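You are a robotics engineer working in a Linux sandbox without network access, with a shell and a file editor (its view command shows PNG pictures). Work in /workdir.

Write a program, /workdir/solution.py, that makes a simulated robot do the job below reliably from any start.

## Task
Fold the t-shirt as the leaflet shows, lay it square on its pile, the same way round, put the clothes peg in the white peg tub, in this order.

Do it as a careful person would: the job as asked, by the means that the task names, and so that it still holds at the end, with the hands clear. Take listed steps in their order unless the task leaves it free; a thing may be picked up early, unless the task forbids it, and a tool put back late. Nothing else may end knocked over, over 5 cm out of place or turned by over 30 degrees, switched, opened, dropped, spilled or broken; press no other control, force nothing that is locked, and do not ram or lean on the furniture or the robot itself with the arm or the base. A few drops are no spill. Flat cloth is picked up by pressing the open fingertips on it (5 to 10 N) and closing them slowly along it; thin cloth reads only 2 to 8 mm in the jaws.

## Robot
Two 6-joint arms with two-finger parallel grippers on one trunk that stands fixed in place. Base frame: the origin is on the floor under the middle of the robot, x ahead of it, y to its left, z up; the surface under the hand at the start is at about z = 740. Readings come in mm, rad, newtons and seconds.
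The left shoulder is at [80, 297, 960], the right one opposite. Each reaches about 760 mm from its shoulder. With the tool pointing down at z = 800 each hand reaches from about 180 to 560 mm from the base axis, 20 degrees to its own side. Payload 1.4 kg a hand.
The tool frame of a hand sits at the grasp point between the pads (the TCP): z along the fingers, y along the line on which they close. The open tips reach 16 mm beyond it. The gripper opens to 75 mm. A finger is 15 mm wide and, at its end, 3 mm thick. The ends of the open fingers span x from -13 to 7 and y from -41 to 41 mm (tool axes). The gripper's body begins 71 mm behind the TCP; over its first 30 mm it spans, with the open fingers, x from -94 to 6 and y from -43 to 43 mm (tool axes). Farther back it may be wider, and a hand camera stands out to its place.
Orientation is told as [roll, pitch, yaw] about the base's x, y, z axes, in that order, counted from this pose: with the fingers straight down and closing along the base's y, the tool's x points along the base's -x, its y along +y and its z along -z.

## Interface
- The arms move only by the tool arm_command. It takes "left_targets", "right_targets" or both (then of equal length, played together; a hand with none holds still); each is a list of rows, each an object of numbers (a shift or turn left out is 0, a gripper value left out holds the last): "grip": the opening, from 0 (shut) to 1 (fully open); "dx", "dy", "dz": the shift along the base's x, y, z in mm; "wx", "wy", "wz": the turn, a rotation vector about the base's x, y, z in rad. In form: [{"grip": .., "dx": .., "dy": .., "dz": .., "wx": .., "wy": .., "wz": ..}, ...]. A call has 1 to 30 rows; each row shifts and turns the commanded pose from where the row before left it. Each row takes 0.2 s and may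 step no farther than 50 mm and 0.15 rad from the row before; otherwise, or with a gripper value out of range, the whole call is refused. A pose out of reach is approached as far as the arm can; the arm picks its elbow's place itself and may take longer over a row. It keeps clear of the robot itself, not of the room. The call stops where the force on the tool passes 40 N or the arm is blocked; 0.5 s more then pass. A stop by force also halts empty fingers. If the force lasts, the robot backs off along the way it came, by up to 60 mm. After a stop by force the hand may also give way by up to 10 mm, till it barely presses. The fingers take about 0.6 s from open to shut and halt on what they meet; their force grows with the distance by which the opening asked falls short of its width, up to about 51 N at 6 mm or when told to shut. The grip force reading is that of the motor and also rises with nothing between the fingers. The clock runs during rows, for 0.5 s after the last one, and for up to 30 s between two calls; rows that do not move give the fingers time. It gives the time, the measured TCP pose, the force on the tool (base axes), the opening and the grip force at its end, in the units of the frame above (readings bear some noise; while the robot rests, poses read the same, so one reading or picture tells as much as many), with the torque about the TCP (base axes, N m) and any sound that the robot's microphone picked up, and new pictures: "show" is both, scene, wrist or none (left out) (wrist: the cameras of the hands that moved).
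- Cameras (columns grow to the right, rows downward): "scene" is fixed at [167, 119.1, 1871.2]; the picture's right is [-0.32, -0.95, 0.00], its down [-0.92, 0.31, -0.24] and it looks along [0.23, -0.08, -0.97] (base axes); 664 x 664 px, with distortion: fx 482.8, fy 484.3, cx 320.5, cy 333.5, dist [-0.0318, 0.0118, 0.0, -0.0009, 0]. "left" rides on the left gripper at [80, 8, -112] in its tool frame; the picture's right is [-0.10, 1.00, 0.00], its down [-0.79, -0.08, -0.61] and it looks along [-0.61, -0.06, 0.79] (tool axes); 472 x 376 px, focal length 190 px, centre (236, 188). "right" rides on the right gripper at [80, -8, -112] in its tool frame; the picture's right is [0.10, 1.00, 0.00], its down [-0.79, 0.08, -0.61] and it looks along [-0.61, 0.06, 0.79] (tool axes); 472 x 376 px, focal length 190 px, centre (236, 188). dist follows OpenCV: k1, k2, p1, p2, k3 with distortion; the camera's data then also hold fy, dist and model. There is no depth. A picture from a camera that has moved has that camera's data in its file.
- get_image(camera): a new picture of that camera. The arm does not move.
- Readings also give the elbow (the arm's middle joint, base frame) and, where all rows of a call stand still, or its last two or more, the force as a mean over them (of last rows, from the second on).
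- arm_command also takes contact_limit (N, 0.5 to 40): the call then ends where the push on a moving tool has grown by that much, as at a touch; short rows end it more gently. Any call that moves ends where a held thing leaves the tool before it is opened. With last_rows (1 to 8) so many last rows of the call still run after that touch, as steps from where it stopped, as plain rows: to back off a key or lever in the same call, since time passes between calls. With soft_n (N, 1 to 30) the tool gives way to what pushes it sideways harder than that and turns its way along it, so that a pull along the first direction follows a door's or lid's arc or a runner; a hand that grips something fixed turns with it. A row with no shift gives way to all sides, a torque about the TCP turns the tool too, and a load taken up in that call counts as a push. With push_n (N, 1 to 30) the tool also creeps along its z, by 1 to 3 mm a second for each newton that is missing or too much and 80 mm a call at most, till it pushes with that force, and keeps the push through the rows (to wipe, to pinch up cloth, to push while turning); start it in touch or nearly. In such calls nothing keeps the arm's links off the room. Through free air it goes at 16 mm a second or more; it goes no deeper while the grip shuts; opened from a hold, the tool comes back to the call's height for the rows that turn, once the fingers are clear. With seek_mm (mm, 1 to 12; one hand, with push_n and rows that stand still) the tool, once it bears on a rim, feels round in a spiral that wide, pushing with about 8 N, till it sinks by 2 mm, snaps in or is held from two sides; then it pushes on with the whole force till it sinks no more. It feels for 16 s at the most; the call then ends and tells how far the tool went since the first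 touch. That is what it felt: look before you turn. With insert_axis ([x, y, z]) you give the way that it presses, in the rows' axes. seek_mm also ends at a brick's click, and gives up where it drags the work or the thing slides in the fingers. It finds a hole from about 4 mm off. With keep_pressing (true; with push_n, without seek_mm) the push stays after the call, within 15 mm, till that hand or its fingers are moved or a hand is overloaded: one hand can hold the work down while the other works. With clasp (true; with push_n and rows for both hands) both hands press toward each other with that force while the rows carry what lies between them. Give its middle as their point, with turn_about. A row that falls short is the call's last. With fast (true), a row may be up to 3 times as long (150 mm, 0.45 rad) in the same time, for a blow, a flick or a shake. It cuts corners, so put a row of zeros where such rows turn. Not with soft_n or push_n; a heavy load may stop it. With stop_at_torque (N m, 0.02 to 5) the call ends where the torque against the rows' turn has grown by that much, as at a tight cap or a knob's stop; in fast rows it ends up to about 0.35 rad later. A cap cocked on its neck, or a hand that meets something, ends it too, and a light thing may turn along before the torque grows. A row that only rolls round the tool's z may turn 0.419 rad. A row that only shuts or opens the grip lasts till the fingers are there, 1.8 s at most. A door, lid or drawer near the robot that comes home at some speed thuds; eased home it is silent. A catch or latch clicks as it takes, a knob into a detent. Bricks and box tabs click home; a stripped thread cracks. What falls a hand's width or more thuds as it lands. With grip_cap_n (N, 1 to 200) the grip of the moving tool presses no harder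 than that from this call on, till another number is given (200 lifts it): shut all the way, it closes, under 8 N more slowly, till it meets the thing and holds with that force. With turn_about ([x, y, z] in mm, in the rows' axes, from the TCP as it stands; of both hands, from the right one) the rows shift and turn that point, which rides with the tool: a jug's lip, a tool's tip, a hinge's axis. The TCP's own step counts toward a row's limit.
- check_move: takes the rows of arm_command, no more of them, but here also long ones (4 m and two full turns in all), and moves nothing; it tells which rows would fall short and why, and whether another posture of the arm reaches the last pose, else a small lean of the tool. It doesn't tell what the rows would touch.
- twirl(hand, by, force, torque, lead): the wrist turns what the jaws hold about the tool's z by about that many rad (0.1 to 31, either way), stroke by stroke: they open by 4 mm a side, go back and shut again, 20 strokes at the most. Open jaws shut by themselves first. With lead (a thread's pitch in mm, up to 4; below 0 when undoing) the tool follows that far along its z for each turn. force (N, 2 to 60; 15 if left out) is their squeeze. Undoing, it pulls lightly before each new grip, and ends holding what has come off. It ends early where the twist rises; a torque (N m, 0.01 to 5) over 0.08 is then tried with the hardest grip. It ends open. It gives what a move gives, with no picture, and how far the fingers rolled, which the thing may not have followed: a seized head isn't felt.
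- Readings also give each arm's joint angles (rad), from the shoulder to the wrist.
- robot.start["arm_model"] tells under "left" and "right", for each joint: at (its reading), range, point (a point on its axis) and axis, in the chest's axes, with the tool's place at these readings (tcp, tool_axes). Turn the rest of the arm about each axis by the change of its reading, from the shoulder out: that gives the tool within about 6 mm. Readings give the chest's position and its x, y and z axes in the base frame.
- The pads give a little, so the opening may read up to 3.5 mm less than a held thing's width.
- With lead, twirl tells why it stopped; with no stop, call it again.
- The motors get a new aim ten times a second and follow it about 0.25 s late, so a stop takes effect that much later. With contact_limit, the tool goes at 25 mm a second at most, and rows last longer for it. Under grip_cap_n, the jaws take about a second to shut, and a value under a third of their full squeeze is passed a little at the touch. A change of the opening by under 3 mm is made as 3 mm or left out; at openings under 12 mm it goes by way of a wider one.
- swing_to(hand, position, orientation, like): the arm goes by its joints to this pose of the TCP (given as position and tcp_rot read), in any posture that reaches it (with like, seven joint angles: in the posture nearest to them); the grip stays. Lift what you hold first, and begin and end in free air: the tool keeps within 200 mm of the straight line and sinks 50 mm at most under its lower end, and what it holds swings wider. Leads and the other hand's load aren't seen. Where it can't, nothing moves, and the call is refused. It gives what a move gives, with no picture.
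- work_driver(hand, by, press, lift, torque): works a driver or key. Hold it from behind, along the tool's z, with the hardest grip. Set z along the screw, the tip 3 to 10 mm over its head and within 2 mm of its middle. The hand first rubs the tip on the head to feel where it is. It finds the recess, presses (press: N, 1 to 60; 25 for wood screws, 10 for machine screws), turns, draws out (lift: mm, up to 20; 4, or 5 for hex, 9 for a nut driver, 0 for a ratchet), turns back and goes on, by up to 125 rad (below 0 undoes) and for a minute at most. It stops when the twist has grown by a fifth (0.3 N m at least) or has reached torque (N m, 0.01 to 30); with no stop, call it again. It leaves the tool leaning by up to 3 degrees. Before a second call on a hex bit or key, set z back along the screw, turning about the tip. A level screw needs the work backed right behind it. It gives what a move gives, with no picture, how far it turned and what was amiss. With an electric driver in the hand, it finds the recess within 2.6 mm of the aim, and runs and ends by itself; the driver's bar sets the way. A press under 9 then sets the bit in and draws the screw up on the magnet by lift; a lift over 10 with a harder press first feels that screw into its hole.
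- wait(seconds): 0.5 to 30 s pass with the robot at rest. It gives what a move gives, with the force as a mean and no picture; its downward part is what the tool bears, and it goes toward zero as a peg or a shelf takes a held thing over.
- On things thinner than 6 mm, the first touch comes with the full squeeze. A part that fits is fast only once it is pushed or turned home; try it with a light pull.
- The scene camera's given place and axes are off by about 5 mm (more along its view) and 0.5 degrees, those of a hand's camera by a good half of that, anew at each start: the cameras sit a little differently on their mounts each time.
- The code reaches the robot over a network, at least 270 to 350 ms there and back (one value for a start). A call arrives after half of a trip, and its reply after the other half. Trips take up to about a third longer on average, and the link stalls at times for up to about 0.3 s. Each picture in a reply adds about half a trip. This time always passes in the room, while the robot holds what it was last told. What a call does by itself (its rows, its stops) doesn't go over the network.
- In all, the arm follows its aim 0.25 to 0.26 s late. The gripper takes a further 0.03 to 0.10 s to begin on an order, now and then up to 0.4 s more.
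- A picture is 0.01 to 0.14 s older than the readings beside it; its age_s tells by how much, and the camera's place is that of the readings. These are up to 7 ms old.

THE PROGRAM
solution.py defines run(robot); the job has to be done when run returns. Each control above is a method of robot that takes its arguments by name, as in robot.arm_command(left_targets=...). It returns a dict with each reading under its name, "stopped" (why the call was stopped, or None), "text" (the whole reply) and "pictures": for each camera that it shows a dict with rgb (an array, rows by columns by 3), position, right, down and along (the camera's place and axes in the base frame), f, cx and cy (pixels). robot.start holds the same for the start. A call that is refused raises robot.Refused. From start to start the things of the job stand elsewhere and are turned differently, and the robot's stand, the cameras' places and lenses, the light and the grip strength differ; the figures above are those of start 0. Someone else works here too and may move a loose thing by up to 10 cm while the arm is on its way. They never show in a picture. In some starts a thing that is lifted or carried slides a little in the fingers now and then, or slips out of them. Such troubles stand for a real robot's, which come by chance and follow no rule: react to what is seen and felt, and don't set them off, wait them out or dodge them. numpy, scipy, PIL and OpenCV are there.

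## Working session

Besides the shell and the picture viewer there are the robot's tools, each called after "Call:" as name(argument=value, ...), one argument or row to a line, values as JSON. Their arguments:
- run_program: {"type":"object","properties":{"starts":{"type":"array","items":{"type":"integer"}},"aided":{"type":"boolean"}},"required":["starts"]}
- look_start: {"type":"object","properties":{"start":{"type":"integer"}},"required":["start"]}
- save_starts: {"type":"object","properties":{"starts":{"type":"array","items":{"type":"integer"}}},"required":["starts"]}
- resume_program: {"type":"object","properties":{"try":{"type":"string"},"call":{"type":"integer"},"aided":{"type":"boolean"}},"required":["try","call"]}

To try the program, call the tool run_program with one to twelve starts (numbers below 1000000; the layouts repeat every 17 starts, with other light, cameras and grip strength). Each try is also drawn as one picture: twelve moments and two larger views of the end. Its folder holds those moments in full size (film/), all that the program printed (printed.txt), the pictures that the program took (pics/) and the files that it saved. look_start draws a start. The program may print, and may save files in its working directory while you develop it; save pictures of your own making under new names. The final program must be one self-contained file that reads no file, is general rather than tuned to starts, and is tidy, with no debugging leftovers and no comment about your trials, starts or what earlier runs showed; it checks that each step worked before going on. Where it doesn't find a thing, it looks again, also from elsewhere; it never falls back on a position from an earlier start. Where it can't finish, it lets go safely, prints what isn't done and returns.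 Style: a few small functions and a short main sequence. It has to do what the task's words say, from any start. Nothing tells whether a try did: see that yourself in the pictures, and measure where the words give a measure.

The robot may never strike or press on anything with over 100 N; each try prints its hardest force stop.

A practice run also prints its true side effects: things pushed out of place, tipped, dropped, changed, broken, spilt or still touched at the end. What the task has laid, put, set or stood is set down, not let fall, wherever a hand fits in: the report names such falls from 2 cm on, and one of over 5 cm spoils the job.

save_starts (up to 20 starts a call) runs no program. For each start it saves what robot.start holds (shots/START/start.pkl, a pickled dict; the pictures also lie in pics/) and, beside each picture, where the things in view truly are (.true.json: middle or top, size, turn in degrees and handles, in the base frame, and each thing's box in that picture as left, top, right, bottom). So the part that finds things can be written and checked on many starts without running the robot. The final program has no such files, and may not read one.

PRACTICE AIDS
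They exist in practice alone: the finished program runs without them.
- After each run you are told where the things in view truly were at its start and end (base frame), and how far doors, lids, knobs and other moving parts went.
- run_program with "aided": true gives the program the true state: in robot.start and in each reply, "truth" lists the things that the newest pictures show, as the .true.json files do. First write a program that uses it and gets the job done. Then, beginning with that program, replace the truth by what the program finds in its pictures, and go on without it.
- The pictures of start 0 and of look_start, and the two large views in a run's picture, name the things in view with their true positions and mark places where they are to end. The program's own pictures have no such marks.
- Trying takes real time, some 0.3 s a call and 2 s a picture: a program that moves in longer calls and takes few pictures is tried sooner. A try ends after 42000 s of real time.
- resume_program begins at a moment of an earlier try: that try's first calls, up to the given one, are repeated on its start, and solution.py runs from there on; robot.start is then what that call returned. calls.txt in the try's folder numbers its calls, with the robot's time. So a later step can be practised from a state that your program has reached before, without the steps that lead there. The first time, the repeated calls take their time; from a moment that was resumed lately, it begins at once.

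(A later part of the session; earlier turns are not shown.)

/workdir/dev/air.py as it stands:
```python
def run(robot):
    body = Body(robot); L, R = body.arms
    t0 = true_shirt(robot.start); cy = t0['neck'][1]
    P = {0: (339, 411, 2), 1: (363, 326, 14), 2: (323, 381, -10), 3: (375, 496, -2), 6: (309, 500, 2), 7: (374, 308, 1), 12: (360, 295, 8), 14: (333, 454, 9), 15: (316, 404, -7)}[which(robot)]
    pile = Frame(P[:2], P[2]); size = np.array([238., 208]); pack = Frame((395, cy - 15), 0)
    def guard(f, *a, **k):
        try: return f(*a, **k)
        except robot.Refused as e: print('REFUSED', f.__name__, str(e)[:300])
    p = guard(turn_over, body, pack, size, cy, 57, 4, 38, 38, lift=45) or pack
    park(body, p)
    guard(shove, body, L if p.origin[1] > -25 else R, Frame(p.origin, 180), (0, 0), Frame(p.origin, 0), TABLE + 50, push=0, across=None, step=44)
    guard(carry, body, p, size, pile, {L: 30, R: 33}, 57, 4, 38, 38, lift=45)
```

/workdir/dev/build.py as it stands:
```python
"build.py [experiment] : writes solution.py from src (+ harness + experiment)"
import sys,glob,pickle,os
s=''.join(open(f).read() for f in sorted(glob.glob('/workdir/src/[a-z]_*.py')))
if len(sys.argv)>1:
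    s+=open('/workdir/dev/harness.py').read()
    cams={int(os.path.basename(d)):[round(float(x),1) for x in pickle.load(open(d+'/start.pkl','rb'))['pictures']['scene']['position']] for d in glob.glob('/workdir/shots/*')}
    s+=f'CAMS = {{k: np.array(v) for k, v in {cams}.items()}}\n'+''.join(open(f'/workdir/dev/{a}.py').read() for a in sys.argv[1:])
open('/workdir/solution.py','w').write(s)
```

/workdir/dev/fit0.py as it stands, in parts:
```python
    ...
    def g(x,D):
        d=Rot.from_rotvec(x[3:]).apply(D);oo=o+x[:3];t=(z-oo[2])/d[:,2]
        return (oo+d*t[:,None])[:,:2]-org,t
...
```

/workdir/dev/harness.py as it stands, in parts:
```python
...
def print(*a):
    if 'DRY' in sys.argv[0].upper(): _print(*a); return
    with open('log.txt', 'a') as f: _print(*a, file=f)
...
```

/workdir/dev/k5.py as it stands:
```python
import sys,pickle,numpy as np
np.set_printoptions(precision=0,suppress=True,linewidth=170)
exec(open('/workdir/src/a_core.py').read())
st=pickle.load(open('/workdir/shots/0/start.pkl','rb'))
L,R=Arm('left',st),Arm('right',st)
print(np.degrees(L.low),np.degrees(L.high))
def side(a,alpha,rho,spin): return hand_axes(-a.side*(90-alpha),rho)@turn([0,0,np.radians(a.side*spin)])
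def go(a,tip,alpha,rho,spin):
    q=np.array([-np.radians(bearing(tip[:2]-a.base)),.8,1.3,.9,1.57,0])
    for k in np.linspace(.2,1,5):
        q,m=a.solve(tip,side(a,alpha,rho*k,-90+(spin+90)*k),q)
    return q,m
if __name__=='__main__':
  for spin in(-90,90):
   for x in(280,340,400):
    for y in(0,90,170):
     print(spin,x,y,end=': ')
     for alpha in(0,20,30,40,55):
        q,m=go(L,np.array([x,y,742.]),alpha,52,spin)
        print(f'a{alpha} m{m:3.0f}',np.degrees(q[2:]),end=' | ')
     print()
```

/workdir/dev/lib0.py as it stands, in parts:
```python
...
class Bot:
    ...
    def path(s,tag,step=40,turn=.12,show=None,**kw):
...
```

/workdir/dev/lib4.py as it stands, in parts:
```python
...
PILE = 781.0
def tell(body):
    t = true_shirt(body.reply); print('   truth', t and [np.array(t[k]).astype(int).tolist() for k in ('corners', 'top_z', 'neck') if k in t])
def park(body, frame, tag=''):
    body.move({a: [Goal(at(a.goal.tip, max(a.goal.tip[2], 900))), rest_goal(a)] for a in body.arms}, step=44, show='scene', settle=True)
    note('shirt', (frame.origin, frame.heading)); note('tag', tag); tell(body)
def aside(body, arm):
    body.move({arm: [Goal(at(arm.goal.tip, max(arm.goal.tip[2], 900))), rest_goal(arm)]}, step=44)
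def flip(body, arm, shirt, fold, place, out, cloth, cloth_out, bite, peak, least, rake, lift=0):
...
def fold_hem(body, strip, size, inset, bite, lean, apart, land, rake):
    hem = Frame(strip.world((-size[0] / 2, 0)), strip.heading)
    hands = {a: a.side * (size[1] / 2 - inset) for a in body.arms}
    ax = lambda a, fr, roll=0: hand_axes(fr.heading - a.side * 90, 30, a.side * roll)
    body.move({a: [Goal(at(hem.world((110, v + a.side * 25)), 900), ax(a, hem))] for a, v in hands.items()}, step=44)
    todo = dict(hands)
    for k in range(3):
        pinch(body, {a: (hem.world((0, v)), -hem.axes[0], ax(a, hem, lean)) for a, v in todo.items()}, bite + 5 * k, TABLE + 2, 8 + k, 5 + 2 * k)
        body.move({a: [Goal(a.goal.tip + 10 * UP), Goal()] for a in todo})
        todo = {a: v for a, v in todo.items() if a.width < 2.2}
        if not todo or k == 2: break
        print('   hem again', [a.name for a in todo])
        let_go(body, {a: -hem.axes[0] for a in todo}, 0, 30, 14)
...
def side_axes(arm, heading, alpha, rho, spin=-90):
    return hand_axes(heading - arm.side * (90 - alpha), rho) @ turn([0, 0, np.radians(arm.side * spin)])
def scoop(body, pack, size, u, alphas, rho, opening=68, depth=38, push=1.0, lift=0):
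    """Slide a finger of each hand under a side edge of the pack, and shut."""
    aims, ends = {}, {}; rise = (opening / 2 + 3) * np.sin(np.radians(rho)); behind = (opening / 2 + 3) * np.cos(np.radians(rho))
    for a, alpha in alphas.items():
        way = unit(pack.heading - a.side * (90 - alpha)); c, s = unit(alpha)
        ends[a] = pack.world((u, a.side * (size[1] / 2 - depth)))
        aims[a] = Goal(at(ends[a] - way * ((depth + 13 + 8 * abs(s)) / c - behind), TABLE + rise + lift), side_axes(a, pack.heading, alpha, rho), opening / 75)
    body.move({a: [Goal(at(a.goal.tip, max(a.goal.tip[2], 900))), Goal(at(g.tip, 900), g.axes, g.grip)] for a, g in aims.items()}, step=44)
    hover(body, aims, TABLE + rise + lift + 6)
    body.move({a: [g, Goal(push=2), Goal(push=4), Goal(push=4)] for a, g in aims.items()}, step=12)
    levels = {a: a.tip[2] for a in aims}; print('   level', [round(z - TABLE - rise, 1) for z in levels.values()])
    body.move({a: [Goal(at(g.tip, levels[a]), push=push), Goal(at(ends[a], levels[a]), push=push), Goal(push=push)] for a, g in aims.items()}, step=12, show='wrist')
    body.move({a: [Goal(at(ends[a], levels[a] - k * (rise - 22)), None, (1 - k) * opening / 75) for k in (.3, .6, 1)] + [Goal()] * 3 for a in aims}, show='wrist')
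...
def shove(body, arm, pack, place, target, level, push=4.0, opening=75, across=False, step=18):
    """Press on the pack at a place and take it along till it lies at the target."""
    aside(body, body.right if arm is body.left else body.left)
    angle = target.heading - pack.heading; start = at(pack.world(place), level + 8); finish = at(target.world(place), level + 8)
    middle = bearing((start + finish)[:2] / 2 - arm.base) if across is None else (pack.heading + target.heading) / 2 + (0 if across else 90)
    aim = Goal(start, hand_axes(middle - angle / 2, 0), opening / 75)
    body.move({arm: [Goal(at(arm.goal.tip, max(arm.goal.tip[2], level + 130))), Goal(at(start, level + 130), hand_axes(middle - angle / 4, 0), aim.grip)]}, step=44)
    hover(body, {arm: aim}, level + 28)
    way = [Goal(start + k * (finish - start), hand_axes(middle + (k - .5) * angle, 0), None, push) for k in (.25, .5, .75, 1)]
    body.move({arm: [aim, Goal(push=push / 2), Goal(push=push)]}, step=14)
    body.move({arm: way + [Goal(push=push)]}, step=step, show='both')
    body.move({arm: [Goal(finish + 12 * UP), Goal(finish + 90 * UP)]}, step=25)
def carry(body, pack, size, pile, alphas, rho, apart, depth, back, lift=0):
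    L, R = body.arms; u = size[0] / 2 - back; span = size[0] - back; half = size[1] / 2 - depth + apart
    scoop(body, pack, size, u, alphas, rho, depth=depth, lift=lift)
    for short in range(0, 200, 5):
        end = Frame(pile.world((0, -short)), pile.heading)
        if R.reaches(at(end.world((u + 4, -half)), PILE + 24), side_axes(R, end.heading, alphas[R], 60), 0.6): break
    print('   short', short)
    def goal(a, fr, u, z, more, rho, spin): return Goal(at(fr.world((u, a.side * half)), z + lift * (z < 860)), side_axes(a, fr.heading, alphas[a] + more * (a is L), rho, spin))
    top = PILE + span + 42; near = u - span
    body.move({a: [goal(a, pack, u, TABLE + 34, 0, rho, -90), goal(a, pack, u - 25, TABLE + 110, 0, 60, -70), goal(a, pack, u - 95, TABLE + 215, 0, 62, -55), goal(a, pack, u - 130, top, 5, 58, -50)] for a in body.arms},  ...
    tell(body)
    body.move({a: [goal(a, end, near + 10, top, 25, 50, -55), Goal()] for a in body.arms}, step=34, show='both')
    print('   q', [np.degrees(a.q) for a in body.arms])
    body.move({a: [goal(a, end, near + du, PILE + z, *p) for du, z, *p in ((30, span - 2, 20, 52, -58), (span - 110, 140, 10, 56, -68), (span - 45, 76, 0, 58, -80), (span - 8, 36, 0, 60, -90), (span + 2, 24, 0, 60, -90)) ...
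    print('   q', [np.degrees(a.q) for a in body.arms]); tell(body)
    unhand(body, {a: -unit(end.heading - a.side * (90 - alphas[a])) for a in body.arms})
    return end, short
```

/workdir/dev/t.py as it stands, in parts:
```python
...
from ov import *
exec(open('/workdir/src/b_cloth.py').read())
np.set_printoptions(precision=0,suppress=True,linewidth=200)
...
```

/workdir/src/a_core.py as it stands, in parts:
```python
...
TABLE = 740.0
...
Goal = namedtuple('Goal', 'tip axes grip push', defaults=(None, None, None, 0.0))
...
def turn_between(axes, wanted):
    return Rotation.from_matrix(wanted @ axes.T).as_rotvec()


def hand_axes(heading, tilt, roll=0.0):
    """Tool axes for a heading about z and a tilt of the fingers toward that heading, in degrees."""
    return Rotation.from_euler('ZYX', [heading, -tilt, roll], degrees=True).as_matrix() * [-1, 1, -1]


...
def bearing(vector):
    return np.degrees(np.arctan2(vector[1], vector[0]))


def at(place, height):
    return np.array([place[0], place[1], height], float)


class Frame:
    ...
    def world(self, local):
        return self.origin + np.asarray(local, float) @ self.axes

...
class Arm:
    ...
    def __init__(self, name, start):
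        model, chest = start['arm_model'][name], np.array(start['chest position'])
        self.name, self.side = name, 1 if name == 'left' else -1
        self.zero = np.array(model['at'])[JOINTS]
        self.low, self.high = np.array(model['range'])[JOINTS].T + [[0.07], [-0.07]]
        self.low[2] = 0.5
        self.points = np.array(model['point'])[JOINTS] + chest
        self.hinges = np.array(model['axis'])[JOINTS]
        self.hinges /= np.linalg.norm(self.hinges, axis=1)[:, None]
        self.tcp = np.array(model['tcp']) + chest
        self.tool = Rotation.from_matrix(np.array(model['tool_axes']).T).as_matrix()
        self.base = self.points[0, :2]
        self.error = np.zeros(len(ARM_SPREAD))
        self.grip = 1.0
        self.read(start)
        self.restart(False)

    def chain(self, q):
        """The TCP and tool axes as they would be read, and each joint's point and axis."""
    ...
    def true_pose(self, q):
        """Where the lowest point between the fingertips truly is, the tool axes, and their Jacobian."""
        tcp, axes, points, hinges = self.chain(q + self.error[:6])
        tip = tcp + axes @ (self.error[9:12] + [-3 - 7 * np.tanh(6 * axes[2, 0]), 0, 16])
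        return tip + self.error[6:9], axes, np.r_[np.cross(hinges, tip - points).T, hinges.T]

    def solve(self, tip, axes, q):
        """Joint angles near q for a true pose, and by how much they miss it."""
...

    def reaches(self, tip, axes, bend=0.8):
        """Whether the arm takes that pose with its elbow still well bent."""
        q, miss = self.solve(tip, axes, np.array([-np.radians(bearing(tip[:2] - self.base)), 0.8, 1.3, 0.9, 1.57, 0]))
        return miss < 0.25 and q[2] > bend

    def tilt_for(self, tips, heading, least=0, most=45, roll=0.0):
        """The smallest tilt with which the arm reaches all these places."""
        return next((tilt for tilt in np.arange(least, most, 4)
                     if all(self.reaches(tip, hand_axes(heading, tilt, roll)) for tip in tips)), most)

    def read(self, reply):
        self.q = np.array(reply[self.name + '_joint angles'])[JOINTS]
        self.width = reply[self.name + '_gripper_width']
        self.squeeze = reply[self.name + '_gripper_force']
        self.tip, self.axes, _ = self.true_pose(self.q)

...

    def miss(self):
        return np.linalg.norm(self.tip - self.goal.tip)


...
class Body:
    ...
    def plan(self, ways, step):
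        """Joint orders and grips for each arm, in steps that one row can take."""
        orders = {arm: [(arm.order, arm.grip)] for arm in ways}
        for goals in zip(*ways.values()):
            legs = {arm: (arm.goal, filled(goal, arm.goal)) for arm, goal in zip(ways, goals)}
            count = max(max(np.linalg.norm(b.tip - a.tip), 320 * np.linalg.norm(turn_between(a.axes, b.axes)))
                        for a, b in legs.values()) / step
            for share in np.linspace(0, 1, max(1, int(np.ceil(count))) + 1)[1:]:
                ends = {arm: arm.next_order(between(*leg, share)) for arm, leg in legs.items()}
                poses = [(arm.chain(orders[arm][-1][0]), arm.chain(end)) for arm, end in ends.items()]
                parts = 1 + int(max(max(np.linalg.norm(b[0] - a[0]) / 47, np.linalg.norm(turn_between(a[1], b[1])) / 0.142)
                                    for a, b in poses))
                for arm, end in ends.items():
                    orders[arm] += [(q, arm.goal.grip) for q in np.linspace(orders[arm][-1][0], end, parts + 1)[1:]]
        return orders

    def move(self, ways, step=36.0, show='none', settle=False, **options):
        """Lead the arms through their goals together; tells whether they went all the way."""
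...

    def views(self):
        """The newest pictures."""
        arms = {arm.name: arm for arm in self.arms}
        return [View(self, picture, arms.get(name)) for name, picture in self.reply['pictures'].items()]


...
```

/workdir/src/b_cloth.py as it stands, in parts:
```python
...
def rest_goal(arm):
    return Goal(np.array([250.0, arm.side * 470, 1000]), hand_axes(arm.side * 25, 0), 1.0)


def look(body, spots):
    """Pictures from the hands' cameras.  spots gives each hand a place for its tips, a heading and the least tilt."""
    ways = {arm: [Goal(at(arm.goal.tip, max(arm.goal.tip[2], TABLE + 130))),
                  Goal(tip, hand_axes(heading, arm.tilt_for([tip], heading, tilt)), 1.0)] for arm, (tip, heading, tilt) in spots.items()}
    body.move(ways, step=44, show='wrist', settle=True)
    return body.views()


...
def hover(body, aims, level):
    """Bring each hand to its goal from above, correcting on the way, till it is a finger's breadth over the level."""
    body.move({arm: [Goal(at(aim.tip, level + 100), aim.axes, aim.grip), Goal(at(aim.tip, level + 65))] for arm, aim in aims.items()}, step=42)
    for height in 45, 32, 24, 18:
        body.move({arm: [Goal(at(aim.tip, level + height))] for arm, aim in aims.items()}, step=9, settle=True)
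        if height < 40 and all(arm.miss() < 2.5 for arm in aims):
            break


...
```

```bash
cd /workdir && python - <<'E'
s=open('src/a_core.py').read()
s=s.replace("        self.low[2] = 0.5\n","        self.low[[2, 4]], self.high[[2, 4]] = (0.5, 0.35), (2.9, 2.8)\n")
old=s[s.index("    def reaches(self"):s.index("    def tilt_for(")]
new='''    def posture(self, tip, axes):
        """Joint angles for a true pose, wherever the arm is now, and by how much they miss it."""
        q = np.array([-self.side * np.radians(bearing(tip[:2] - self.base)), 0.8, 1.3, 0.9, 1.57, 0])
        q, _ = self.solve(tip, hand_axes(bearing(tip[:2] - self.base), 20), q)
        first = self.true_pose(q)[1]
        q, _ = self.solve(tip, Rotation.align_vectors([axes[:, 2]], [first[:, 2]])[0].as_matrix() @ first, q)
        return self.solve(tip, axes, q)

    def reaches(self, tip, axes, bend=0.8):
        """Whether the arm takes that pose with its elbow still well bent."""
        q, miss = self.posture(tip, axes)
        return miss < 0.25 and q[2] > bend

'''
s=s.replace(old,new)
open('src/a_core.py','w').write(s)
E
cat > dev/k6.py <<'E'
import sys;sys.path.insert(0,'/workdir/dev')
from k5 import *
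for a in L,R: print(a.name,np.degrees(a.posture(np.array([400.,a.side*100,900]),hand_axes(0,0))[0]), bearing(np.array([400.,a.side*100])-a.base))
def show(a,tip,os):
    print(a.name[0],np.array(tip),end=' ')
    for o in os:
        q,m=a.posture(np.array(tip,float),side(a,*o));print(f'|m{m:3.0f}',np.degrees(q[[2,3,4,5]]),end='')
    print()
os=[(33,57,-90),(33,60,-55),(50,50,-55),(65,40,-55)];print(os)
for x in(460,400,340):
  for y in(-30,90,150): show(L,(x,y,1022),os)
for x in(300,260,220):
  for y in(250,350,420,480): show(L,(x,y,1022 if x==300 else 995),os)
for y in (380,440,480): show(L,(450,y,805),os)
os=[(33,57,-90),(33,65,-90),(33,60,-55),(20,60,-55)];print(os)
for x in(400,300,220):
  for y in(-160,0,150,300): show(R,(x,y,1022),os)
for y in (260,290,320,350): show(R,(440,y,805),os)
E
python dev/k6.py
```

```text
[-144.  -84.   29.  -84.   20. -114.] [169. 114. 166.  84. 160. 114.]
left [28. 37. 70. 73. 90. 28.] -30.46554491945988
right [28. 37. 70. 73. 90. 28.] 30.46554491945988
[(33, 57, -90), (33, 60, -55), (50, 50, -55), (65, 40, -55)]
l [ 460  -30 1022] |m  0 [100.  12.  65.  73.]|m  0 [97. 11. 65. 39.]|m  0 [90. 25. 85. 51.]|m  0 [75. 44. 98. 65.]
l [ 460   90 1022] |m  0 [107.  19.  52.  59.]|m  0 [105.  18.  51.  27.]|m  0 [102.  26.  73.  40.]|m  0 [93. 40. 88. 53.]
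l [ 460  150 1022] |m  0 [106.  26.  45.  50.]|m  0 [104.  25.  44.  19.]|m  0 [104.  29.  65.  32.]|m  0 [97. 40. 82. 45.]
l [ 400  -30 1022] |m  0 [114.   8.  69.  76.]|m  0 [110.   8.  69.  42.]|m  0 [102.  23.  89.  54.]|m  0 [ 88.  42. 102.  69.]
l [ 400   90 1022] |m  0 [121.  17.  53.  61.]|m  0 [118.  16.  53.  29.]|m  0 [115.  25.  75.  42.]|m  0 [105.  39.  91.  56.]
l [ 400  150 1022] |m  0 [119.  26.  45.  50.]|m  0 [117.  24.  44.  19.]|m  0 [116.  29.  67.  34.]|m  0 [109.  40.  84.  48.]
l [ 340  -30 1022] |m  0 [125.   7.  74.  79.]|m  0 [121.   7.  74.  46.]|m  0 [112.  23.  95.  59.]|m  0 [ 98.  42. 106.  75.]
l [ 340   90 1022] |m  0 [132.  19.  55.  63.]|m  0 [129.  17.  55.  32.]|m  0 [124.  28.  79.  46.]|m  0 [114.  41.  95.  61.]
l [ 340  150 1022] |m  0 [130.  29.  45.  50.]|m  0 [128.  27.  45.  19.]|m  0 [126.  33.  68.  35.]|m  0 [118.  43.  86.  51.]
l [ 300  250 1022] |m  0 [123.  63.  33.  10.]|m  0 [121.  62.  31. -20.]|m  0 [125.  52.  49.   8.]|m  0 [123.  54.  69.  28.]
l [ 300  350 1022] |m  2 [107.  84.  35. -19.]|m  2 [106.  84.  32. -49.]|m  0 [111.  71.  41. -24.]|m  0 [114.  63.  56.   0.]
l [ 300  420 1022] |m  6 [ 98.  84.  38. -22.]|m  7 [ 99.  84.  35. -52.]|m  0 [ 97.  82.  40. -40.]|m  0 [103.  70.  52. -15.]
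l [ 300  480 1022] |m  9 [ 89.  84.  39. -23.]|m  9 [ 90.  84.  36. -55.]|m  2 [ 88.  84.  41. -44.]|m  0 [ 91.  76.  51. -24.]
l [260 250 995] |m  0 [132.  68.  33.  -1.]|m  0 [130.  68.  30. -31.]|m  0 [135.  55.  47.   2.]|m  0 [132.  55.  68.  26.]
l [260 350 995] |m  2 [116.  84.  38. -27.]|m  4 [116.  84.  36. -56.]|m  0 [120.  75.  40. -35.]|m  0 [123.  65.  53.  -9.]
l [260 420 995] |m  6 [106.  84.  41. -30.]|m  7 [108.  84.  39. -60.]|m  0 [106.  84.  41. -50.]|m  0 [113.  71.  51. -24.]
l [260 480 995] |m  9 [ 96.  84.  43. -31.]|m 10 [ 98.  84.  41. -62.]|m  2 [ 97.  84.  43. -53.]|m  0 [100.  75.  50. -33.]
l [220 250 995] |m  0 [135.  81.  34. -17.]|m  0 [133.  83.  31. -47.]|m  0 [136.  69.  43.  -9.]|m  0 [134.  64.  65.  21.]
l [220 350 995] |m  7 [122.  84.  44. -26.]|m  9 [122.  84.  43. -53.]|m  1 [123.  84.  42. -47.]|m  0 [125.  75.  51. -22.]
l [220 420 995] |m 10 [112.  84.  46. -32.]|m 11 [113.  84.  45. -60.]|m  3 [113.  84.  45. -53.]|m  0 [114.  79.  50. -36.]
l [220 480 995] |m 11 [101.  84.  47. -35.]|m 12 [104.  84.  45. -65.]|m  5 [103.  84.  45. -56.]|m  0 [102.  82.  50. -42.]
l [450 380 805] |m  0 [94. 39. 33. -2.]|m  0 [ 95.  39.  30. -35.]|m  0 [114.  12.  44.  -6.]|m  0 [120.   6.  60.  12.]
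l [450 440 805] |m  0 [ 76.  58.  34. -13.]|m  0 [ 77.  59.  31. -48.]|m  0 [101.  25.  42. -16.]|m  0 [110.  15.  57.   3.]
l [450 480 805] |m  0 [ 59.  71.  35. -20.]|m  0 [ 60.  73.  32. -55.]|m  0 [ 91.  35.  41. -22.]|m  0 [102.  22.  55.  -2.]
[(33, 57, -90), (33, 65, -90), (33, 60, -55), (20, 60, -55)]
r [ 400 -160 1022] |m  0 [119.  28.  44.  48.]|m  0 [127.  14.  37.  52.]|m  0 [117.  26.  43.  17.]|m  0 [104.  43.  35.  -1.]
r [ 400    0 1022] |m  0 [117.  10.  65.  73.]|m  0 [125.  -6.  62.  76.]|m  0 [113.   9.  65.  40.]|m  0 [105.  17.  52.  28.]
r [ 400  150 1022] |m  0 [95.  9. 81. 84.]|m  0 [105.  -7.  80.  85.]|m  0 [91.  9. 81. 50.]|m  0 [84. 14. 67. 40.]
r [ 400  300 1022] |m  0 [46. 27. 90. 90.]|m  0 [64.  7. 90. 90.]|m  0 [35. 30. 90. 55.]|m  1 [29. 31. 77. 48.]
r [ 300 -160 1022] |m  0 [135.  36.  43.  46.]|m  0 [142.  25.  36.  50.]|m  0 [133.  34.  43.  17.]|m  0 [123.  46.  34.  -2.]
r [ 300    0 1022] |m  0 [133.  10.  74.  79.]|m  0 [142.  -4.  72.  81.]|m  0 [130.   9.  75.  46.]|m  0 [125.  13.  59.  35.]
r [ 300  150 1022] |m  0 [112.   5.  90.  90.]|m  0 [121. -10.  90.  90.]|m  0 [108.   5.  91.  55.]|m  0 [104.   7.  75.  46.]
r [ 300  300 1022] |m  0 [71. 17. 98. 95.]|m  0 [83. -0. 99. 94.]|m  0 [65. 18. 99. 60.]|m  0 [61. 19. 84. 52.]
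r [ 220 -160 1022] |m  0 [142.  52.  42.  44.]|m  0 [148.  46.  33.  43.]|m  0 [139.  48.  43.  16.]|m  0 [133.  57.  34.  -4.]
r [ 220    0 1022] |m  0 [142.  15.  87.  88.]|m  0 [150.   3.  86.  88.]|m  0 [138.  14.  87.  54.]|m  0 [135.  15.  69.  42.]
r [ 220  150 1022] |m  0 [119.   6. 101.  97.]|m  0 [128. -10. 102.  96.]|m  0 [116.   6. 101.  61.]|m  0 [114.   5.  85.  52.]
r [ 220  300 1022] |m  0 [ 80.  15. 106. 101.]|m  0 [ 91.  -2. 108.  99.]|m  0 [ 75.  15. 106.  65.]|m  0 [75. 14. 92. 56.]
r [440 260 805] |m  0 [ 75. -14.  85.  87.]|m  0 [ 81. -29.  84.  87.]|m  0 [ 72. -14.  85.  52.]|m  0 [63. -7. 71. 44.]
r [440 290 805] |m  0 [63. -8. 87. 88.]|m  0 [ 71. -24.  86.  88.]|m  0 [60. -8. 87. 53.]|m  0 [50. -1. 73. 45.]
r [440 320 805] |m  0 [48. -0. 88. 89.]|m  0 [ 58. -17.  88.  89.]|m  0 [43.  1. 88. 54.]|m  0 [29.  9. 75. 46.]
r [440 350 805] |m  1 [29.  7. 90. 90.]|m  0 [41. -8. 89. 90.]|m  2 [29.  2. 91. 56.]|m  4 [29. -3. 81. 49.]
```

```bash
cd /workdir && python - <<'E'
s=open('src/a_core.py').read()
old=s[s.index("                poses = [(arm.chain(orders[arm][-1][0])"):s.index("                for arm, end in ends.items():\n                    orders[arm] +=")]
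new='''                parts = next(parts for parts in range(1, 200) if all(
                    arm.fits_rows(np.linspace(orders[arm][-1][0], end, parts + 1)) for arm, end in ends.items()))
'''
s=s.replace(old,new)
s=s.replace('''    def miss(self):''','''    def fits_rows(self, orders):
        poses = [self.chain(q)[:2] for q in orders]
        return all(np.linalg.norm(b[0] - a[0]) < 49 and np.linalg.norm(turn_between(a[1], b[1])) < 0.148
                   for a, b in zip(poses, poses[1:]))

    def miss(self):''')
s=s.replace('''    def views(self):''','''    def travel(self, goals, clear=TABLE + 130, **options):
        """Lift the hands clear of the table, then swing them to their goals by the joints."""
        lifted = {arm: at(arm.goal.tip, max(arm.goal.tip[2], clear)) for arm in goals}
        ends = {arm: np.array([arm.solve(lifted[arm], arm.goal.axes, arm.aim)[0], arm.posture(goal.tip, goal.axes)[0]])
                for arm, goal in goals.items()}
        count = 1 + int(max(np.abs(last - first).max() for first, last in ends.values()) / 0.5)
        ways = {}
        for arm, goal in goals.items():
            poses = [arm.true_pose(q) for q in np.linspace(*ends[arm], count + 1)[1:-1]]
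            ways[arm] = [Goal(lifted[arm])] + [Goal(at(tip, max(tip[2], clear)), axes) for tip, axes, _ in poses] + [goal]
        return self.move(ways, step=44, **options)

    def views(self):''')
open('src/a_core.py','w').write(s)
s=open('src/b_cloth.py').read()
old=s[s.index("    ways = {arm: [Goal(at(arm.goal.tip, max(arm.goal.tip[2], TABLE + 130))),"):s.index("    return body.views()")]
s=s.replace(old,'''    body.travel({arm: Goal(tip, hand_axes(heading, arm.tilt_for([tip], heading, tilt)), 1.0)
                 for arm, (tip, heading, tilt) in spots.items()}, show='wrist', settle=True)
''')
s=s.replace('''    body.move({arm: [Goal(at(aim.tip, level + 100), aim.axes, aim.grip), Goal(at(aim.tip, level + 65))] for arm, aim in aims.items()}, step=42)
''','''    body.travel({arm: Goal(at(aim.tip, level + 100), aim.axes, aim.grip) for arm, aim in aims.items()}, level + 100)
''').replace("for height in 45, 32, 24, 18:\n        body.move({arm: [Goal(at(aim.tip, level + height))] for arm, aim in aims.items()}, step=9, settle=True)",
"for height in 45, 32, 24, 18:\n        body.move({arm: [Goal(at(aim.tip, level + height + lead)) for lead in (18, 9, 0)[height < 40:]]\n                   for arm, aim in aims.items()}, step=20, settle=True)")
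open('src/b_cloth.py','w').write(s)
s=open('dev/lib4.py').read()
s=s.replace("body.move({a: [Goal(at(a.goal.tip, max(a.goal.tip[2], 900))), rest_goal(a)] for a in body.arms}, step=44, show='scene', settle=True)","body.travel({a: rest_goal(a) for a in body.arms}, 900, show='scene', settle=True)")
s=s.replace("body.move({arm: [Goal(at(arm.goal.tip, max(arm.goal.tip[2], 900))), rest_goal(arm)]}, step=44)","if np.linalg.norm(arm.tip - rest_goal(arm).tip) > 30: body.travel({arm: rest_goal(arm)}, 900)")
s=s.replace("body.move({a: [Goal(at(hem.world((110, v + a.side * 25)), 900), ax(a, hem))] for a, v in hands.items()}, step=44)","body.travel({a: Goal(at(hem.world((90, v + a.side * 25)), 890), ax(a, hem)) for a, v in hands.items()})")
s=s.replace("    body.move({a: [Goal(at(a.goal.tip, max(a.goal.tip[2], 900))), Goal(at(g.tip, 900), g.axes, g.grip)] for a, g in aims.items()}, step=44)\n","")
s=s.replace("    body.move({arm: [Goal(at(arm.goal.tip, max(arm.goal.tip[2], level + 130))), Goal(at(start, level + 130), hand_axes(middle - angle / 4, 0), aim.grip)]}, step=44)\n","")
s=s.replace("side_axes(R, end.heading, alphas[R], 60), 0.6)","side_axes(R, end.heading, alphas[R], 64), 0.68)")
old=s[s.index("    def goal(a, fr, u, z, more, rho, spin)"):s.index("    print('   q', [np.degrees(a.q) for a in body.arms]); tell(body)")]
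new='''    def goal(a, fr, u, z, more, spin):
        k = more * (a is L)
        return Goal(at(fr.world((u, a.side * half)), z + lift * (z < 860)), side_axes(a, fr.heading, alphas[a] + k * (68 - alphas[a]), (rho if fr is pack or a is L else 64) + k * (40 - rho), spin))
    top = PILE + span + 42; near = u - span
    body.move({a: [goal(a, pack, u, TABLE + 34, 0, -90), goal(a, pack, u - 25, TABLE + 110, 0, -72), goal(a, pack, u - 95, TABLE + 215, 0, -58), goal(a, pack, u - 125, top, .2, -55)] for a in body.arms}, step=38, show='both')
    tell(body)
    body.move({a: [goal(a, end, near + 70, top, 1, -58), goal(a, end, near + 10, top - 8, 1, -60), Goal()] for a in body.arms}, step=34, show='both')
    print('   q', [np.degrees(a.q) for a in body.arms])
    body.move({a: [goal(a, end, near + du, PILE + z, *p) for du, z, *p in ((30, span - 2, .9, -62), (span - 110, 140, .5, -70), (span - 45, 76, .15, -82), (span - 8, 36, 0, -90), (span + 2, 24, 0, -90))] for a in body.arms}, step=30, show='both', settle=True)
'''
s=s.replace(old,new)
open('dev/lib4.py','w').write(s)
E
sed -i 's/{L: 30, R: 33}/{L: 42, R: 33}/' dev/air.py
python dev/build.py lib4 air && python dev/dry.py 0 1 3 6 12 15 2>&1 | awk '/==|!!!|short|   q|REFUSED|Error|Trace/{print;next} {split($0,a,"miss \\[");split(a[2],b,"]");n=split(b[1],c," ");m=0;for(i=1;i<=n;i++){v=c[i]<0?-c[i]:c[i];if(v>m)m=v}; if(m>4&&$2!="hover"&&$2!="scoop")print}' | cut -c1-170
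```

```text
== start 0
   q [array([  33. ,    3.8,  166.2,  -31.2,   64.8, -113.9]), array([  39.3,    9.8,  161.5,  -34.3,   66.3, -113.3])]
   short 0
   q [array([-70.4,  -1.1, 100.4,  81.1,  50.1, -30.5]), array([ 75.1,  38.4,  69.3,   9.3, 104.4,  67.2])]
   q [array([-48.7,  47.4,  83.8,  56.2,  33.4,  -8.7]), array([56.9, 71.7, 50.6, -6.4, 88.1, 89. ])]
== time 81.20000000000002
== start 1
   q [array([  41.3,   10.9,  160.2,  -34.7,   67.7, -111.7]), array([  31.7,    1.4,  166. ,  -26.9,   65. , -114.1])]
   short 0
   q [array([-54.2, -32.6, 123.4,  67.9,  55.3,   4.4]), array([61.4, 20.8, 96.2, -0.6, 81.4, 55.7])]
   q [array([-41.7,  27.8, 119.9,  11.5,  35.4,  25.2]), array([46.7, 67.7, 58.3, -8. , 68.3, 79.1])]
== time 79.00000000000001
== start 3
   q [array([  29.8,   -2. ,  166.4,  -22. ,   65.5, -113.7]), array([  43.9,   12.6,  157.9,  -34.8,   69.5, -109.7])]
   short 85
   q [array([-63.3,   4.4,  94.7,  78.8,  50.2, -26.6]), array([ 73.5,  42.7,  62. ,  12.6, 106.6,  68.3])]
   q [array([-44.2,  54.4,  70.5,  61.7,  33.4,  -7.8]), array([55.3, 74.7, 44.6, -3.2, 90.3, 90.2])]
== time 80.00000000000001
== start 6
   q [array([  29.7,   -2. ,  166.1,  -21.5,   65.5, -114. ]), array([  44. ,   12.6,  158.3,  -35.5,   69.6, -109.4])]
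   short 60
   q [array([-77.8,   2. ,  96.7,  84.1,  50.6, -37.7]), array([ 78.8,  44.6,  58.7,  14.1, 107.7,  69.1])]
   q [array([-54.1,  50.8,  77.9,  66.5,  34.3, -18.1]), array([60.7, 75.6, 42.6, -2.4, 91.5, 90.7])]
== time 80.20000000000002
== start 12
   q [array([  49.7,   16.3,  152.3,  -34.2,   73.6, -105.3]), array([  24.8,   -8.3,  166.3,  -11.4,   67.1, -114. ])]
   short 0
   q [array([-49.7, -32.6, 123.2,  69.1,  54.7,   2.8]), array([ 63.8,  14.4, 104.9,  -3.2,  88.8,  59.4])]
   q [array([-36.2,  27.5, 120.4,  12. ,  35.1,  24.3]), array([ 45.9,  57. ,  80.5, -20.2,  72.9,  81.4])]
== time 79.6
== start 15
   q [array([  33. ,    4. ,  166.3,  -31.4,   64.8, -114. ]), array([  39.2,    9.9,  161.6,  -34.6,   66.2, -113.2])]
   short 0
   q [array([-71.7,   0.3,  98. ,  83.9,  51.2, -39.6]), array([ 81.8,  40.9,  64.4,  14.7, 118.2,  75.3])]
   q [array([-46.8,  50.2,  79.2,  68.1,  34.9, -21. ]), array([ 61.6,  61.3,  72. , -16.8, 100.4,  95.1])]
== time 80.4
```

Call:
run_program(
  starts=[1,3,6,12,15],
  aided=true,
)

```text
start 1: the program ran to its end; ended at 87 s after 27 calls; force stops 0; side effects: none; picture: runs/010_start1/film.png
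truly, at the start (base frame, mm): blue club t-shirt middle [434.0, -70.0, 742.0], its own corners (two of the hem, then the upper outer ends) [[174.0, -252.0, 742.0], [174.0, 112.0, 743.0], [561.0, 205.0, 743.0], [561.0, -345.0, 743.0]], the middle of its top edge [658.0, -70.0, 742.0], 100% lying open; clothes peg middle [291.0, -291.0, 748.0], turned 9.0 degrees; white peg tub top [597.0, 289.0, 744.0], turned -90.0 degrees; folded blue t-shirt middle [363.0, 326.0, 771.0], turned -76.0 degrees; folded blue t-shirt middle [377.0, 328.0, 750.0], turned -79.0 degrees; field tray middle [315.0, -497.0, 755.0], turned -90.0 degrees
truly, at the end (base frame, mm): blue club t-shirt middle [434.0, -70.0, 742.0], its own corners (two of the hem, then the upper outer ends) [[174.0, -252.0, 742.0], [174.0, 112.0, 743.0], [561.0, 205.0, 743.0], [561.0, -345.0, 743.0]], the middle of its top edge [658.0, -70.0, 742.0], 100% lying open; white peg tub top [597.0, 289.0, 744.0], turned -90.0 degrees; folded blue t-shirt middle [363.0, 325.0, 771.0], turned -77.0 degrees; folded blue t-shirt middle [376.0, 327.0, 750.0], turned -79.0 degrees; peg tub middle [597.0, 289.0, 756.0], turned -90.0 degrees; leaflet middle [769.0, 240.0, 873.0], turned -94.0 degrees

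start 3: the program ran to its end; ended at 86 s after 27 calls; force stops 0; side effects: none; picture: runs/010_start3/film.png
truly, at the start (base frame, mm): blue club t-shirt middle [484.0, 80.0, 742.0], its own corners (two of the hem, then the upper outer ends) [[224.0, -102.0, 742.0], [224.0, 262.0, 743.0], [611.0, 355.0, 743.0], [611.0, -195.0, 743.0]], the middle of its top edge [708.0, 80.0, 742.0], 100% lying open; clothes peg middle [397.0, -182.0, 748.0], turned -24.0 degrees; white peg tub top [632.0, 454.0, 744.0], turned -82.0 degrees; folded blue t-shirt middle [375.0, 496.0, 771.0], turned -92.0 degrees; field tray middle [365.0, -347.0, 755.0], turned -90.0 degrees; folded blue t-shirt middle [384.0, 486.0, 750.0], turned -95.0 degrees; landing cloth middle [597.0, -331.0, 769.0], its own corners [[575.0, -313.0, 767.0], [620.0, -433.0, 745.0], [529.0, -230.0, 766.0], [614.0, -272.0, 740.0]], 16% lying open; peg tub middle [632.0, 454.0, 756.0], turned -82.0 degrees
truly, at the end (base frame, mm): blue club t-shirt middle [484.0, 80.0, 742.0], its own corners (two of the hem, then the upper outer ends) [[224.0, -102.0, 742.0], [224.0, 262.0, 743.0], [611.0, 355.0, 743.0], [611.0, -195.0, 743.0]], the middle of its top edge [708.0, 80.0, 742.0], 100% lying open; white peg tub top [632.0, 454.0, 744.0], turned -82.0 degrees; folded blue t-shirt middle [375.0, 496.0, 771.0], turned -92.0 degrees; folded blue t-shirt middle [384.0, 486.0, 750.0], turned -95.0 degrees; peg tub middle [632.0, 454.0, 756.0], turned -82.0 degrees; leaflet middle [816.0, 418.0, 873.0], turned -88.0 degrees

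start 6: the program ran to its end; ended at 84 s after 26 calls; force stops 0; side effects: none; picture: runs/010_start6/film.png
truly, at the start (base frame, mm): blue club t-shirt middle [434.0, 80.0, 742.0], its own corners (two of the hem, then the upper outer ends) [[174.0, -102.0, 742.0], [174.0, 262.0, 743.0], [561.0, 355.0, 743.0], [561.0, -195.0, 743.0]], the middle of its top edge [658.0, 80.0, 742.0], 100% lying open; clothes peg middle [346.0, -184.0, 748.0], turned 1.0 degrees; white peg tub top [533.0, 503.0, 744.0], turned -107.0 degrees; folded blue t-shirt middle [309.0, 500.0, 771.0], turned -88.0 degrees; folded blue t-shirt middle [319.0, 494.0, 750.0], turned -90.0 degrees; field tray middle [315.0, -347.0, 755.0], turned -90.0 degrees; peg tub middle [533.0, 503.0, 756.0], turned -107.0 degrees; landing cloth middle [547.0, -331.0, 769.0], its own corners [[525.0, -313.0, 767.0], [570.0, -433.0, 745.0], [479.0, -230.0, 766.0], [564.0, -272.0, 740.0]], 16% lying open
truly, at the end (base frame, mm): blue club t-shirt middle [434.0, 80.0, 742.0], its own corners (two of the hem, then the upper outer ends) [[174.0, -102.0, 742.0], [174.0, 262.0, 743.0], [561.0, 355.0, 743.0], [561.0, -195.0, 743.0]], the middle of its top edge [658.0, 80.0, 742.0], 100% lying open; clothes peg middle [346.0, -184.0, 748.0], turned 1.0 degrees; white peg tub top [533.0, 503.0, 744.0], turned -107.0 degrees; folded blue t-shirt middle [309.0, 500.0, 771.0], turned -88.0 degrees; folded blue t-shirt middle [319.0, 494.0, 750.0], turned -90.0 degrees

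start 12: the program ran to its end; ended at 86 s after 28 calls; force stops 0; side effects: none; picture: runs/010_start12/film.png
truly, at the start (base frame, mm): blue club t-shirt middle [434.0, -120.0, 742.0], its own corners (two of the hem, then the upper outer ends) [[174.0, -302.0, 742.0], [174.0, 62.0, 743.0], [561.0, 155.0, 743.0], [561.0, -395.0, 743.0]], the middle of its top edge [658.0, -120.0, 742.0], 100% lying open; clothes peg middle [305.0, -345.0, 748.0], turned 8.0 degrees; white peg tub top [605.0, 261.0, 744.0], turned -87.0 degrees; folded blue t-shirt middle [360.0, 295.0, 771.0], turned -82.0 degrees; folded blue t-shirt middle [373.0, 295.0, 750.0], turned -84.0 degrees; field tray middle [315.0, -547.0, 755.0], turned -90.0 degrees; landing cloth middle [547.0, -531.0, 769.0], its own corners [[525.0, -513.0, 767.0], [570.0, -633.0, 745.0], [479.0, -430.0, 766.0], [564.0, -472.0, 740.0]], 16% lying open
truly, at the end (base frame, mm): blue club t-shirt middle [434.0, -120.0, 742.0], its own corners (two of the hem, then the upper outer ends) [[174.0, -302.0, 742.0], [174.0, 62.0, 743.0], [561.0, 155.0, 743.0], [561.0, -395.0, 743.0]], the middle of its top edge [658.0, -120.0, 742.0], 100% lying open; white peg tub top [605.0, 261.0, 744.0], turned -87.0 degrees; folded blue t-shirt middle [360.0, 295.0, 771.0], turned -82.0 degrees; folded blue t-shirt middle [373.0, 295.0, 750.0], turned -84.0 degrees; peg tub middle [605.0, 261.0, 756.0], turned -87.0 degrees; leaflet middle [778.0, 230.0, 873.0], turned -88.0 degrees

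start 15: the program ran to its end; ended at 83 s after 27 calls; force stops 0; side effects: none; picture: runs/010_start15/film.png
truly, at the start (base frame, mm): blue club t-shirt middle [434.0, 30.0, 742.0], its own corners (two of the hem, then the upper outer ends) [[174.0, -152.0, 742.0], [174.0, 212.0, 743.0], [561.0, 305.0, 743.0], [561.0, -245.0, 743.0]], the middle of its top edge [658.0, 30.0, 742.0], 100% lying open; clothes peg middle [316.0, -231.0, 748.0], turned -27.0 degrees; white peg tub top [544.0, 477.0, 744.0], turned -80.0 degrees; folded blue t-shirt middle [316.0, 404.0, 771.0], turned -97.0 degrees; folded blue t-shirt middle [325.0, 390.0, 750.0], turned -99.0 degrees; field tray middle [315.0, -397.0, 755.0], turned -90.0 degrees
truly, at the end (base frame, mm): blue club t-shirt middle [434.0, 31.0, 742.0], its own corners (two of the hem, then the upper outer ends) [[176.0, -153.0, 742.0], [174.0, 212.0, 743.0], [561.0, 305.0, 742.0], [558.0, -242.0, 742.0]], the middle of its top edge [658.0, 30.0, 742.0], 100% lying open; clothes peg middle [316.0, -231.0, 748.0], turned -27.0 degrees; white peg tub top [544.0, 477.0, 744.0], turned -80.0 degrees; folded blue t-shirt middle [316.0, 404.0, 771.0], turned -97.0 degrees; folded blue t-shirt middle [325.0, 390.0, 750.0], turned -99.0 degrees
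```

```bash
cd /workdir; grep -hE "REFUSED|!!|NOT OK" runs/010_start*/log.txt | cut -c1-300; grep -E "turn_over|carry|scoop|level|short" runs/010_start3/log.txt | cut -c1-140;  grep -E "carry" runs/010_start15/log.txt | cut -c1-140
```

```text
 25 carry     t=77.8 T=69229 l tip [ 265.2  479.9 1018.9] miss [0. 0. 0.] F [-0.6, -5.0, -3.1] w 0.0 43.9 NOT OK
 25 carry     t=77.8 T=69229 r tip [ 237.3  344.6 1029.1] miss [0. 0. 0.] F [0.6, -7.5, 0.6] w 0.0 42.1 NOT OK
    !! left hand out of reach, approached as far as the arm can: row 13 (row 13: the arm would meet the other arm; short by 23.0 mm and 0.035 rad) | right hand out of reach, approached as far as the arm can: row 13 (row 13: the arm would meet the other arm; short by 12.0 mm and 0.017 rad) | the left
 26 carry     t=79.3 T=69236 l tip [253.1 487.8 995.9] miss [0. 0. 0.] F [0.6, -1.4, 1.7] w 0.0 43.8 NOT OK
 26 carry     t=79.3 T=69236 r tip [ 238.8  344.4 1029.4] miss [0. 0. 0.] F [1.6, 1.9, 2.7] w 0.0 41.2 NOT OK
    !! right hand out of reach, approached as far as the arm can: row 1 (row 1: the arm would meet the other arm; short by 33.0 mm and 0.035 rad) | the left upper arm leant on something, up to 5 N
 24 carry     t=78.2 T=69159 l tip [ 219.4  508.1 1020.4] miss [0. 0. 0.] F [2.6, 5.7, 2.6] w 0.0 36.3 NOT OK
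 24 carry     t=78.2 T=69159 r tip [ 229.   368.1 1017.5] miss [0. 0. 0.] F [5.5, 10.5, 2.5] w 0.0 36.8 NOT OK
    !! left hand out of reach, approached as far as the arm can: row 14 (row 14: the arm would meet the other arm; short by 19.0 mm and 0.035 rad) | right hand out of reach, approached as far as the arm can: row 14 (row 14: the arm would meet the other arm; short by 25.0 mm and 0.017 rad) | the left
 25 carry     t=79.9 T=69166 l tip [218.8 507.1 994.3] miss [0. 0. 0.] F [1.1, 1.1, 2.2] w 0.0 36.1 NOT OK
 25 carry     t=79.9 T=69166 r tip [ 231.9  366.9 1018.1] miss [0. 0. 0.] F [4.3, 12.7, 2.9] w 0.0 36.7 NOT OK
    !! right hand out of reach, approached as far as the arm can: row 1 (row 1: the arm would meet the other arm; short by 15.0 mm and 0.017 rad)
  4 scoop     t=8.7 T=68954 l tip [470.9 167.3 798.7] miss [ -5.1   5.5 -17.3] F [0.6, 0.6, 3.1] w 68.0 0.1 
  4 scoop     t=8.7 T=68954 r tip [471.7 -38.9 796.5] miss [ -4.3  -7.  -19.5] F [-0.4, -0.5, 3.5] w 68.0 0.0 
   level [np.float64(27.7), np.float64(25.5)]
  5 scoop     t=10.7 T=68962 l tip [472.  131.8 788.4] miss [ -4.    0.8 -10.3] F [9.5, 1.6, -3.0] w 68.0 0.1 
  5 scoop     t=10.7 T=68962 r tip [472.3  -1.6 791.4] miss [-3.7 -0.6 -5.1] F [-7.3, -2.4, 1.6] w 68.0 0.0 
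  6 scoop     t=13.1 T=68969 l tip [474.8 130.  789.6] miss [-1.2 -1.  -0.1] F [-1.9, 0.7, 2.0] w 0.0 39.3 
  6 scoop     t=13.1 T=68969 r tip [473.7  -0.4 787.1] miss [-2.3  0.6 -0.4] F [-8.1, -2.3, 3.1] w 0.0 39.3 
  7 turn_over t=17.5 T=68984 l tip [516.1 112.6 978.7] miss [-3.9 -2.4  0.7] F [7.4, 0.6, 1.2] w 0.0 39.5 
  7 turn_over t=17.5 T=68984 r tip [517.9 -23.5 976.6] miss [-2.1  1.5 -1.4] F [6.7, 0.2, -0.3] w 0.0 40.0 
  8 turn_over t=23.1 T=69000 l tip [295.7 118.8 801.9] miss [-9.3  3.8 -9.1] F [1.4, 1.3, 4.3] w 0.0 39.1 
  8 turn_over t=23.1 T=69000 r tip [301.5 -27.8 805. ] miss [-3.5 -2.8 -6. ] F [1.4, -1.7, 4.5] w 0.0 39.5 
 21 scoop     t=65.2 T=69115 l tip [422.7 158.4 799.9] miss [ -7.1   6.  -16.1] F [1.1, 0.5, 3.4] w 69.7 0.0 
 21 scoop     t=65.2 T=69115 r tip [435.2 -66.8 797.4] miss [ -6.8  -7.3 -18.7] F [0.8, -0.6, 2.7] w 69.4 0.0 
   level [np.float64(28.9), np.float64(26.3)]
 22 scoop     t=67.7 T=69123 l tip [468.4 112.7 799.2] miss [ 1.4  1.7 -0.7] F [-4.3, 1.8, 2.7] w 69.7 0.2 
 22 scoop     t=67.7 T=69123 r tip [466.8 -22.3 795.2] miss [-0.2 -1.3 -2.1] F [-5.0, -2.7, 2.5] w 69.4 0.0 
 23 scoop     t=70.0 T=69130 l tip [468.6 110.6 793.1] miss [ 1.6 -0.4  2.3] F [-2.8, 1.4, 3.6] w 0.0 39.7 
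 23 scoop     t=70.0 T=69130 r tip [467.4 -20.8 789.4] miss [0.4 0.2 1.1] F [-4.9, -2.2, 4.5] w 0.0 34.5 
   short 85
 24 carry     t=73.2 T=69141 l tip [ 349.9  111.9 1043.7] miss [ 7.9 -3.1 20.7] F [-1.5, 1.6, -2.2] w 0.0 39.5 
 24 carry     t=73.2 T=69141 r tip [ 346.8  -21.2 1041.6] miss [ 4.8  3.8 18.6] F [-1.1, -0.7, -1.9] w 0.0 35.1 
 25 carry     t=77.4 T=69154 l tip [ 267.2  485.7 1019.4] miss [1.7 0.9 4.4] F [2.7, 4.6, 3.2] w 0.0 39.4 
 25 carry     t=77.4 T=69154 r tip [ 253.6  345.8 1005. ] miss [ -7.1   0.9 -10. ] F [2.9, 12.3, 0.6] w 0.0 34.4 
 26 carry     t=81.5 T=69167 l tip [458.1 479.6 852.1] miss [0.6 1.5 2.1] F [-7.6, -8.3, 2.1] w 0.0 39.4 
 26 carry     t=81.5 T=69167 r tip [452.7 337.  854.1] miss [ 0.1 -1.2  4.1] F [-9.0, -11.5, 2.8] w 0.0 34.9 
 24 carry     t=73.8 T=69215 l tip [ 349.6   87.  1042. ] miss [ 7.6 -3.  19. ] F [-0.7, 0.9, -2.5] w 0.0 43.6 
 24 carry     t=73.8 T=69215 r tip [ 347.   -45.8 1040.5] miss [ 5.   4.2 17.5] F [-0.9, -2.0, -2.4] w 0.0 41.5 
 25 carry     t=77.8 T=69229 l tip [ 265.2  479.9 1018.9] miss [0. 0. 0.] F [-0.6, -5.0, -3.1] w 0.0 43.9 NOT OK
 25 carry     t=77.8 T=69229 r tip [ 237.3  344.6 1029.1] miss [0. 0. 0.] F [0.6, -7.5, 0.6] w 0.0 42.1 NOT OK
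 26 carry     t=79.3 T=69236 l tip [253.1 487.8 995.9] miss [0. 0. 0.] F [0.6, -1.4, 1.7] w 0.0 43.8 NOT OK
 26 carry     t=79.3 T=69236 r tip [ 238.8  344.4 1029.4] miss [0. 0. 0.] F [1.6, 1.9, 2.7] w 0.0 41.2 NOT OK
```

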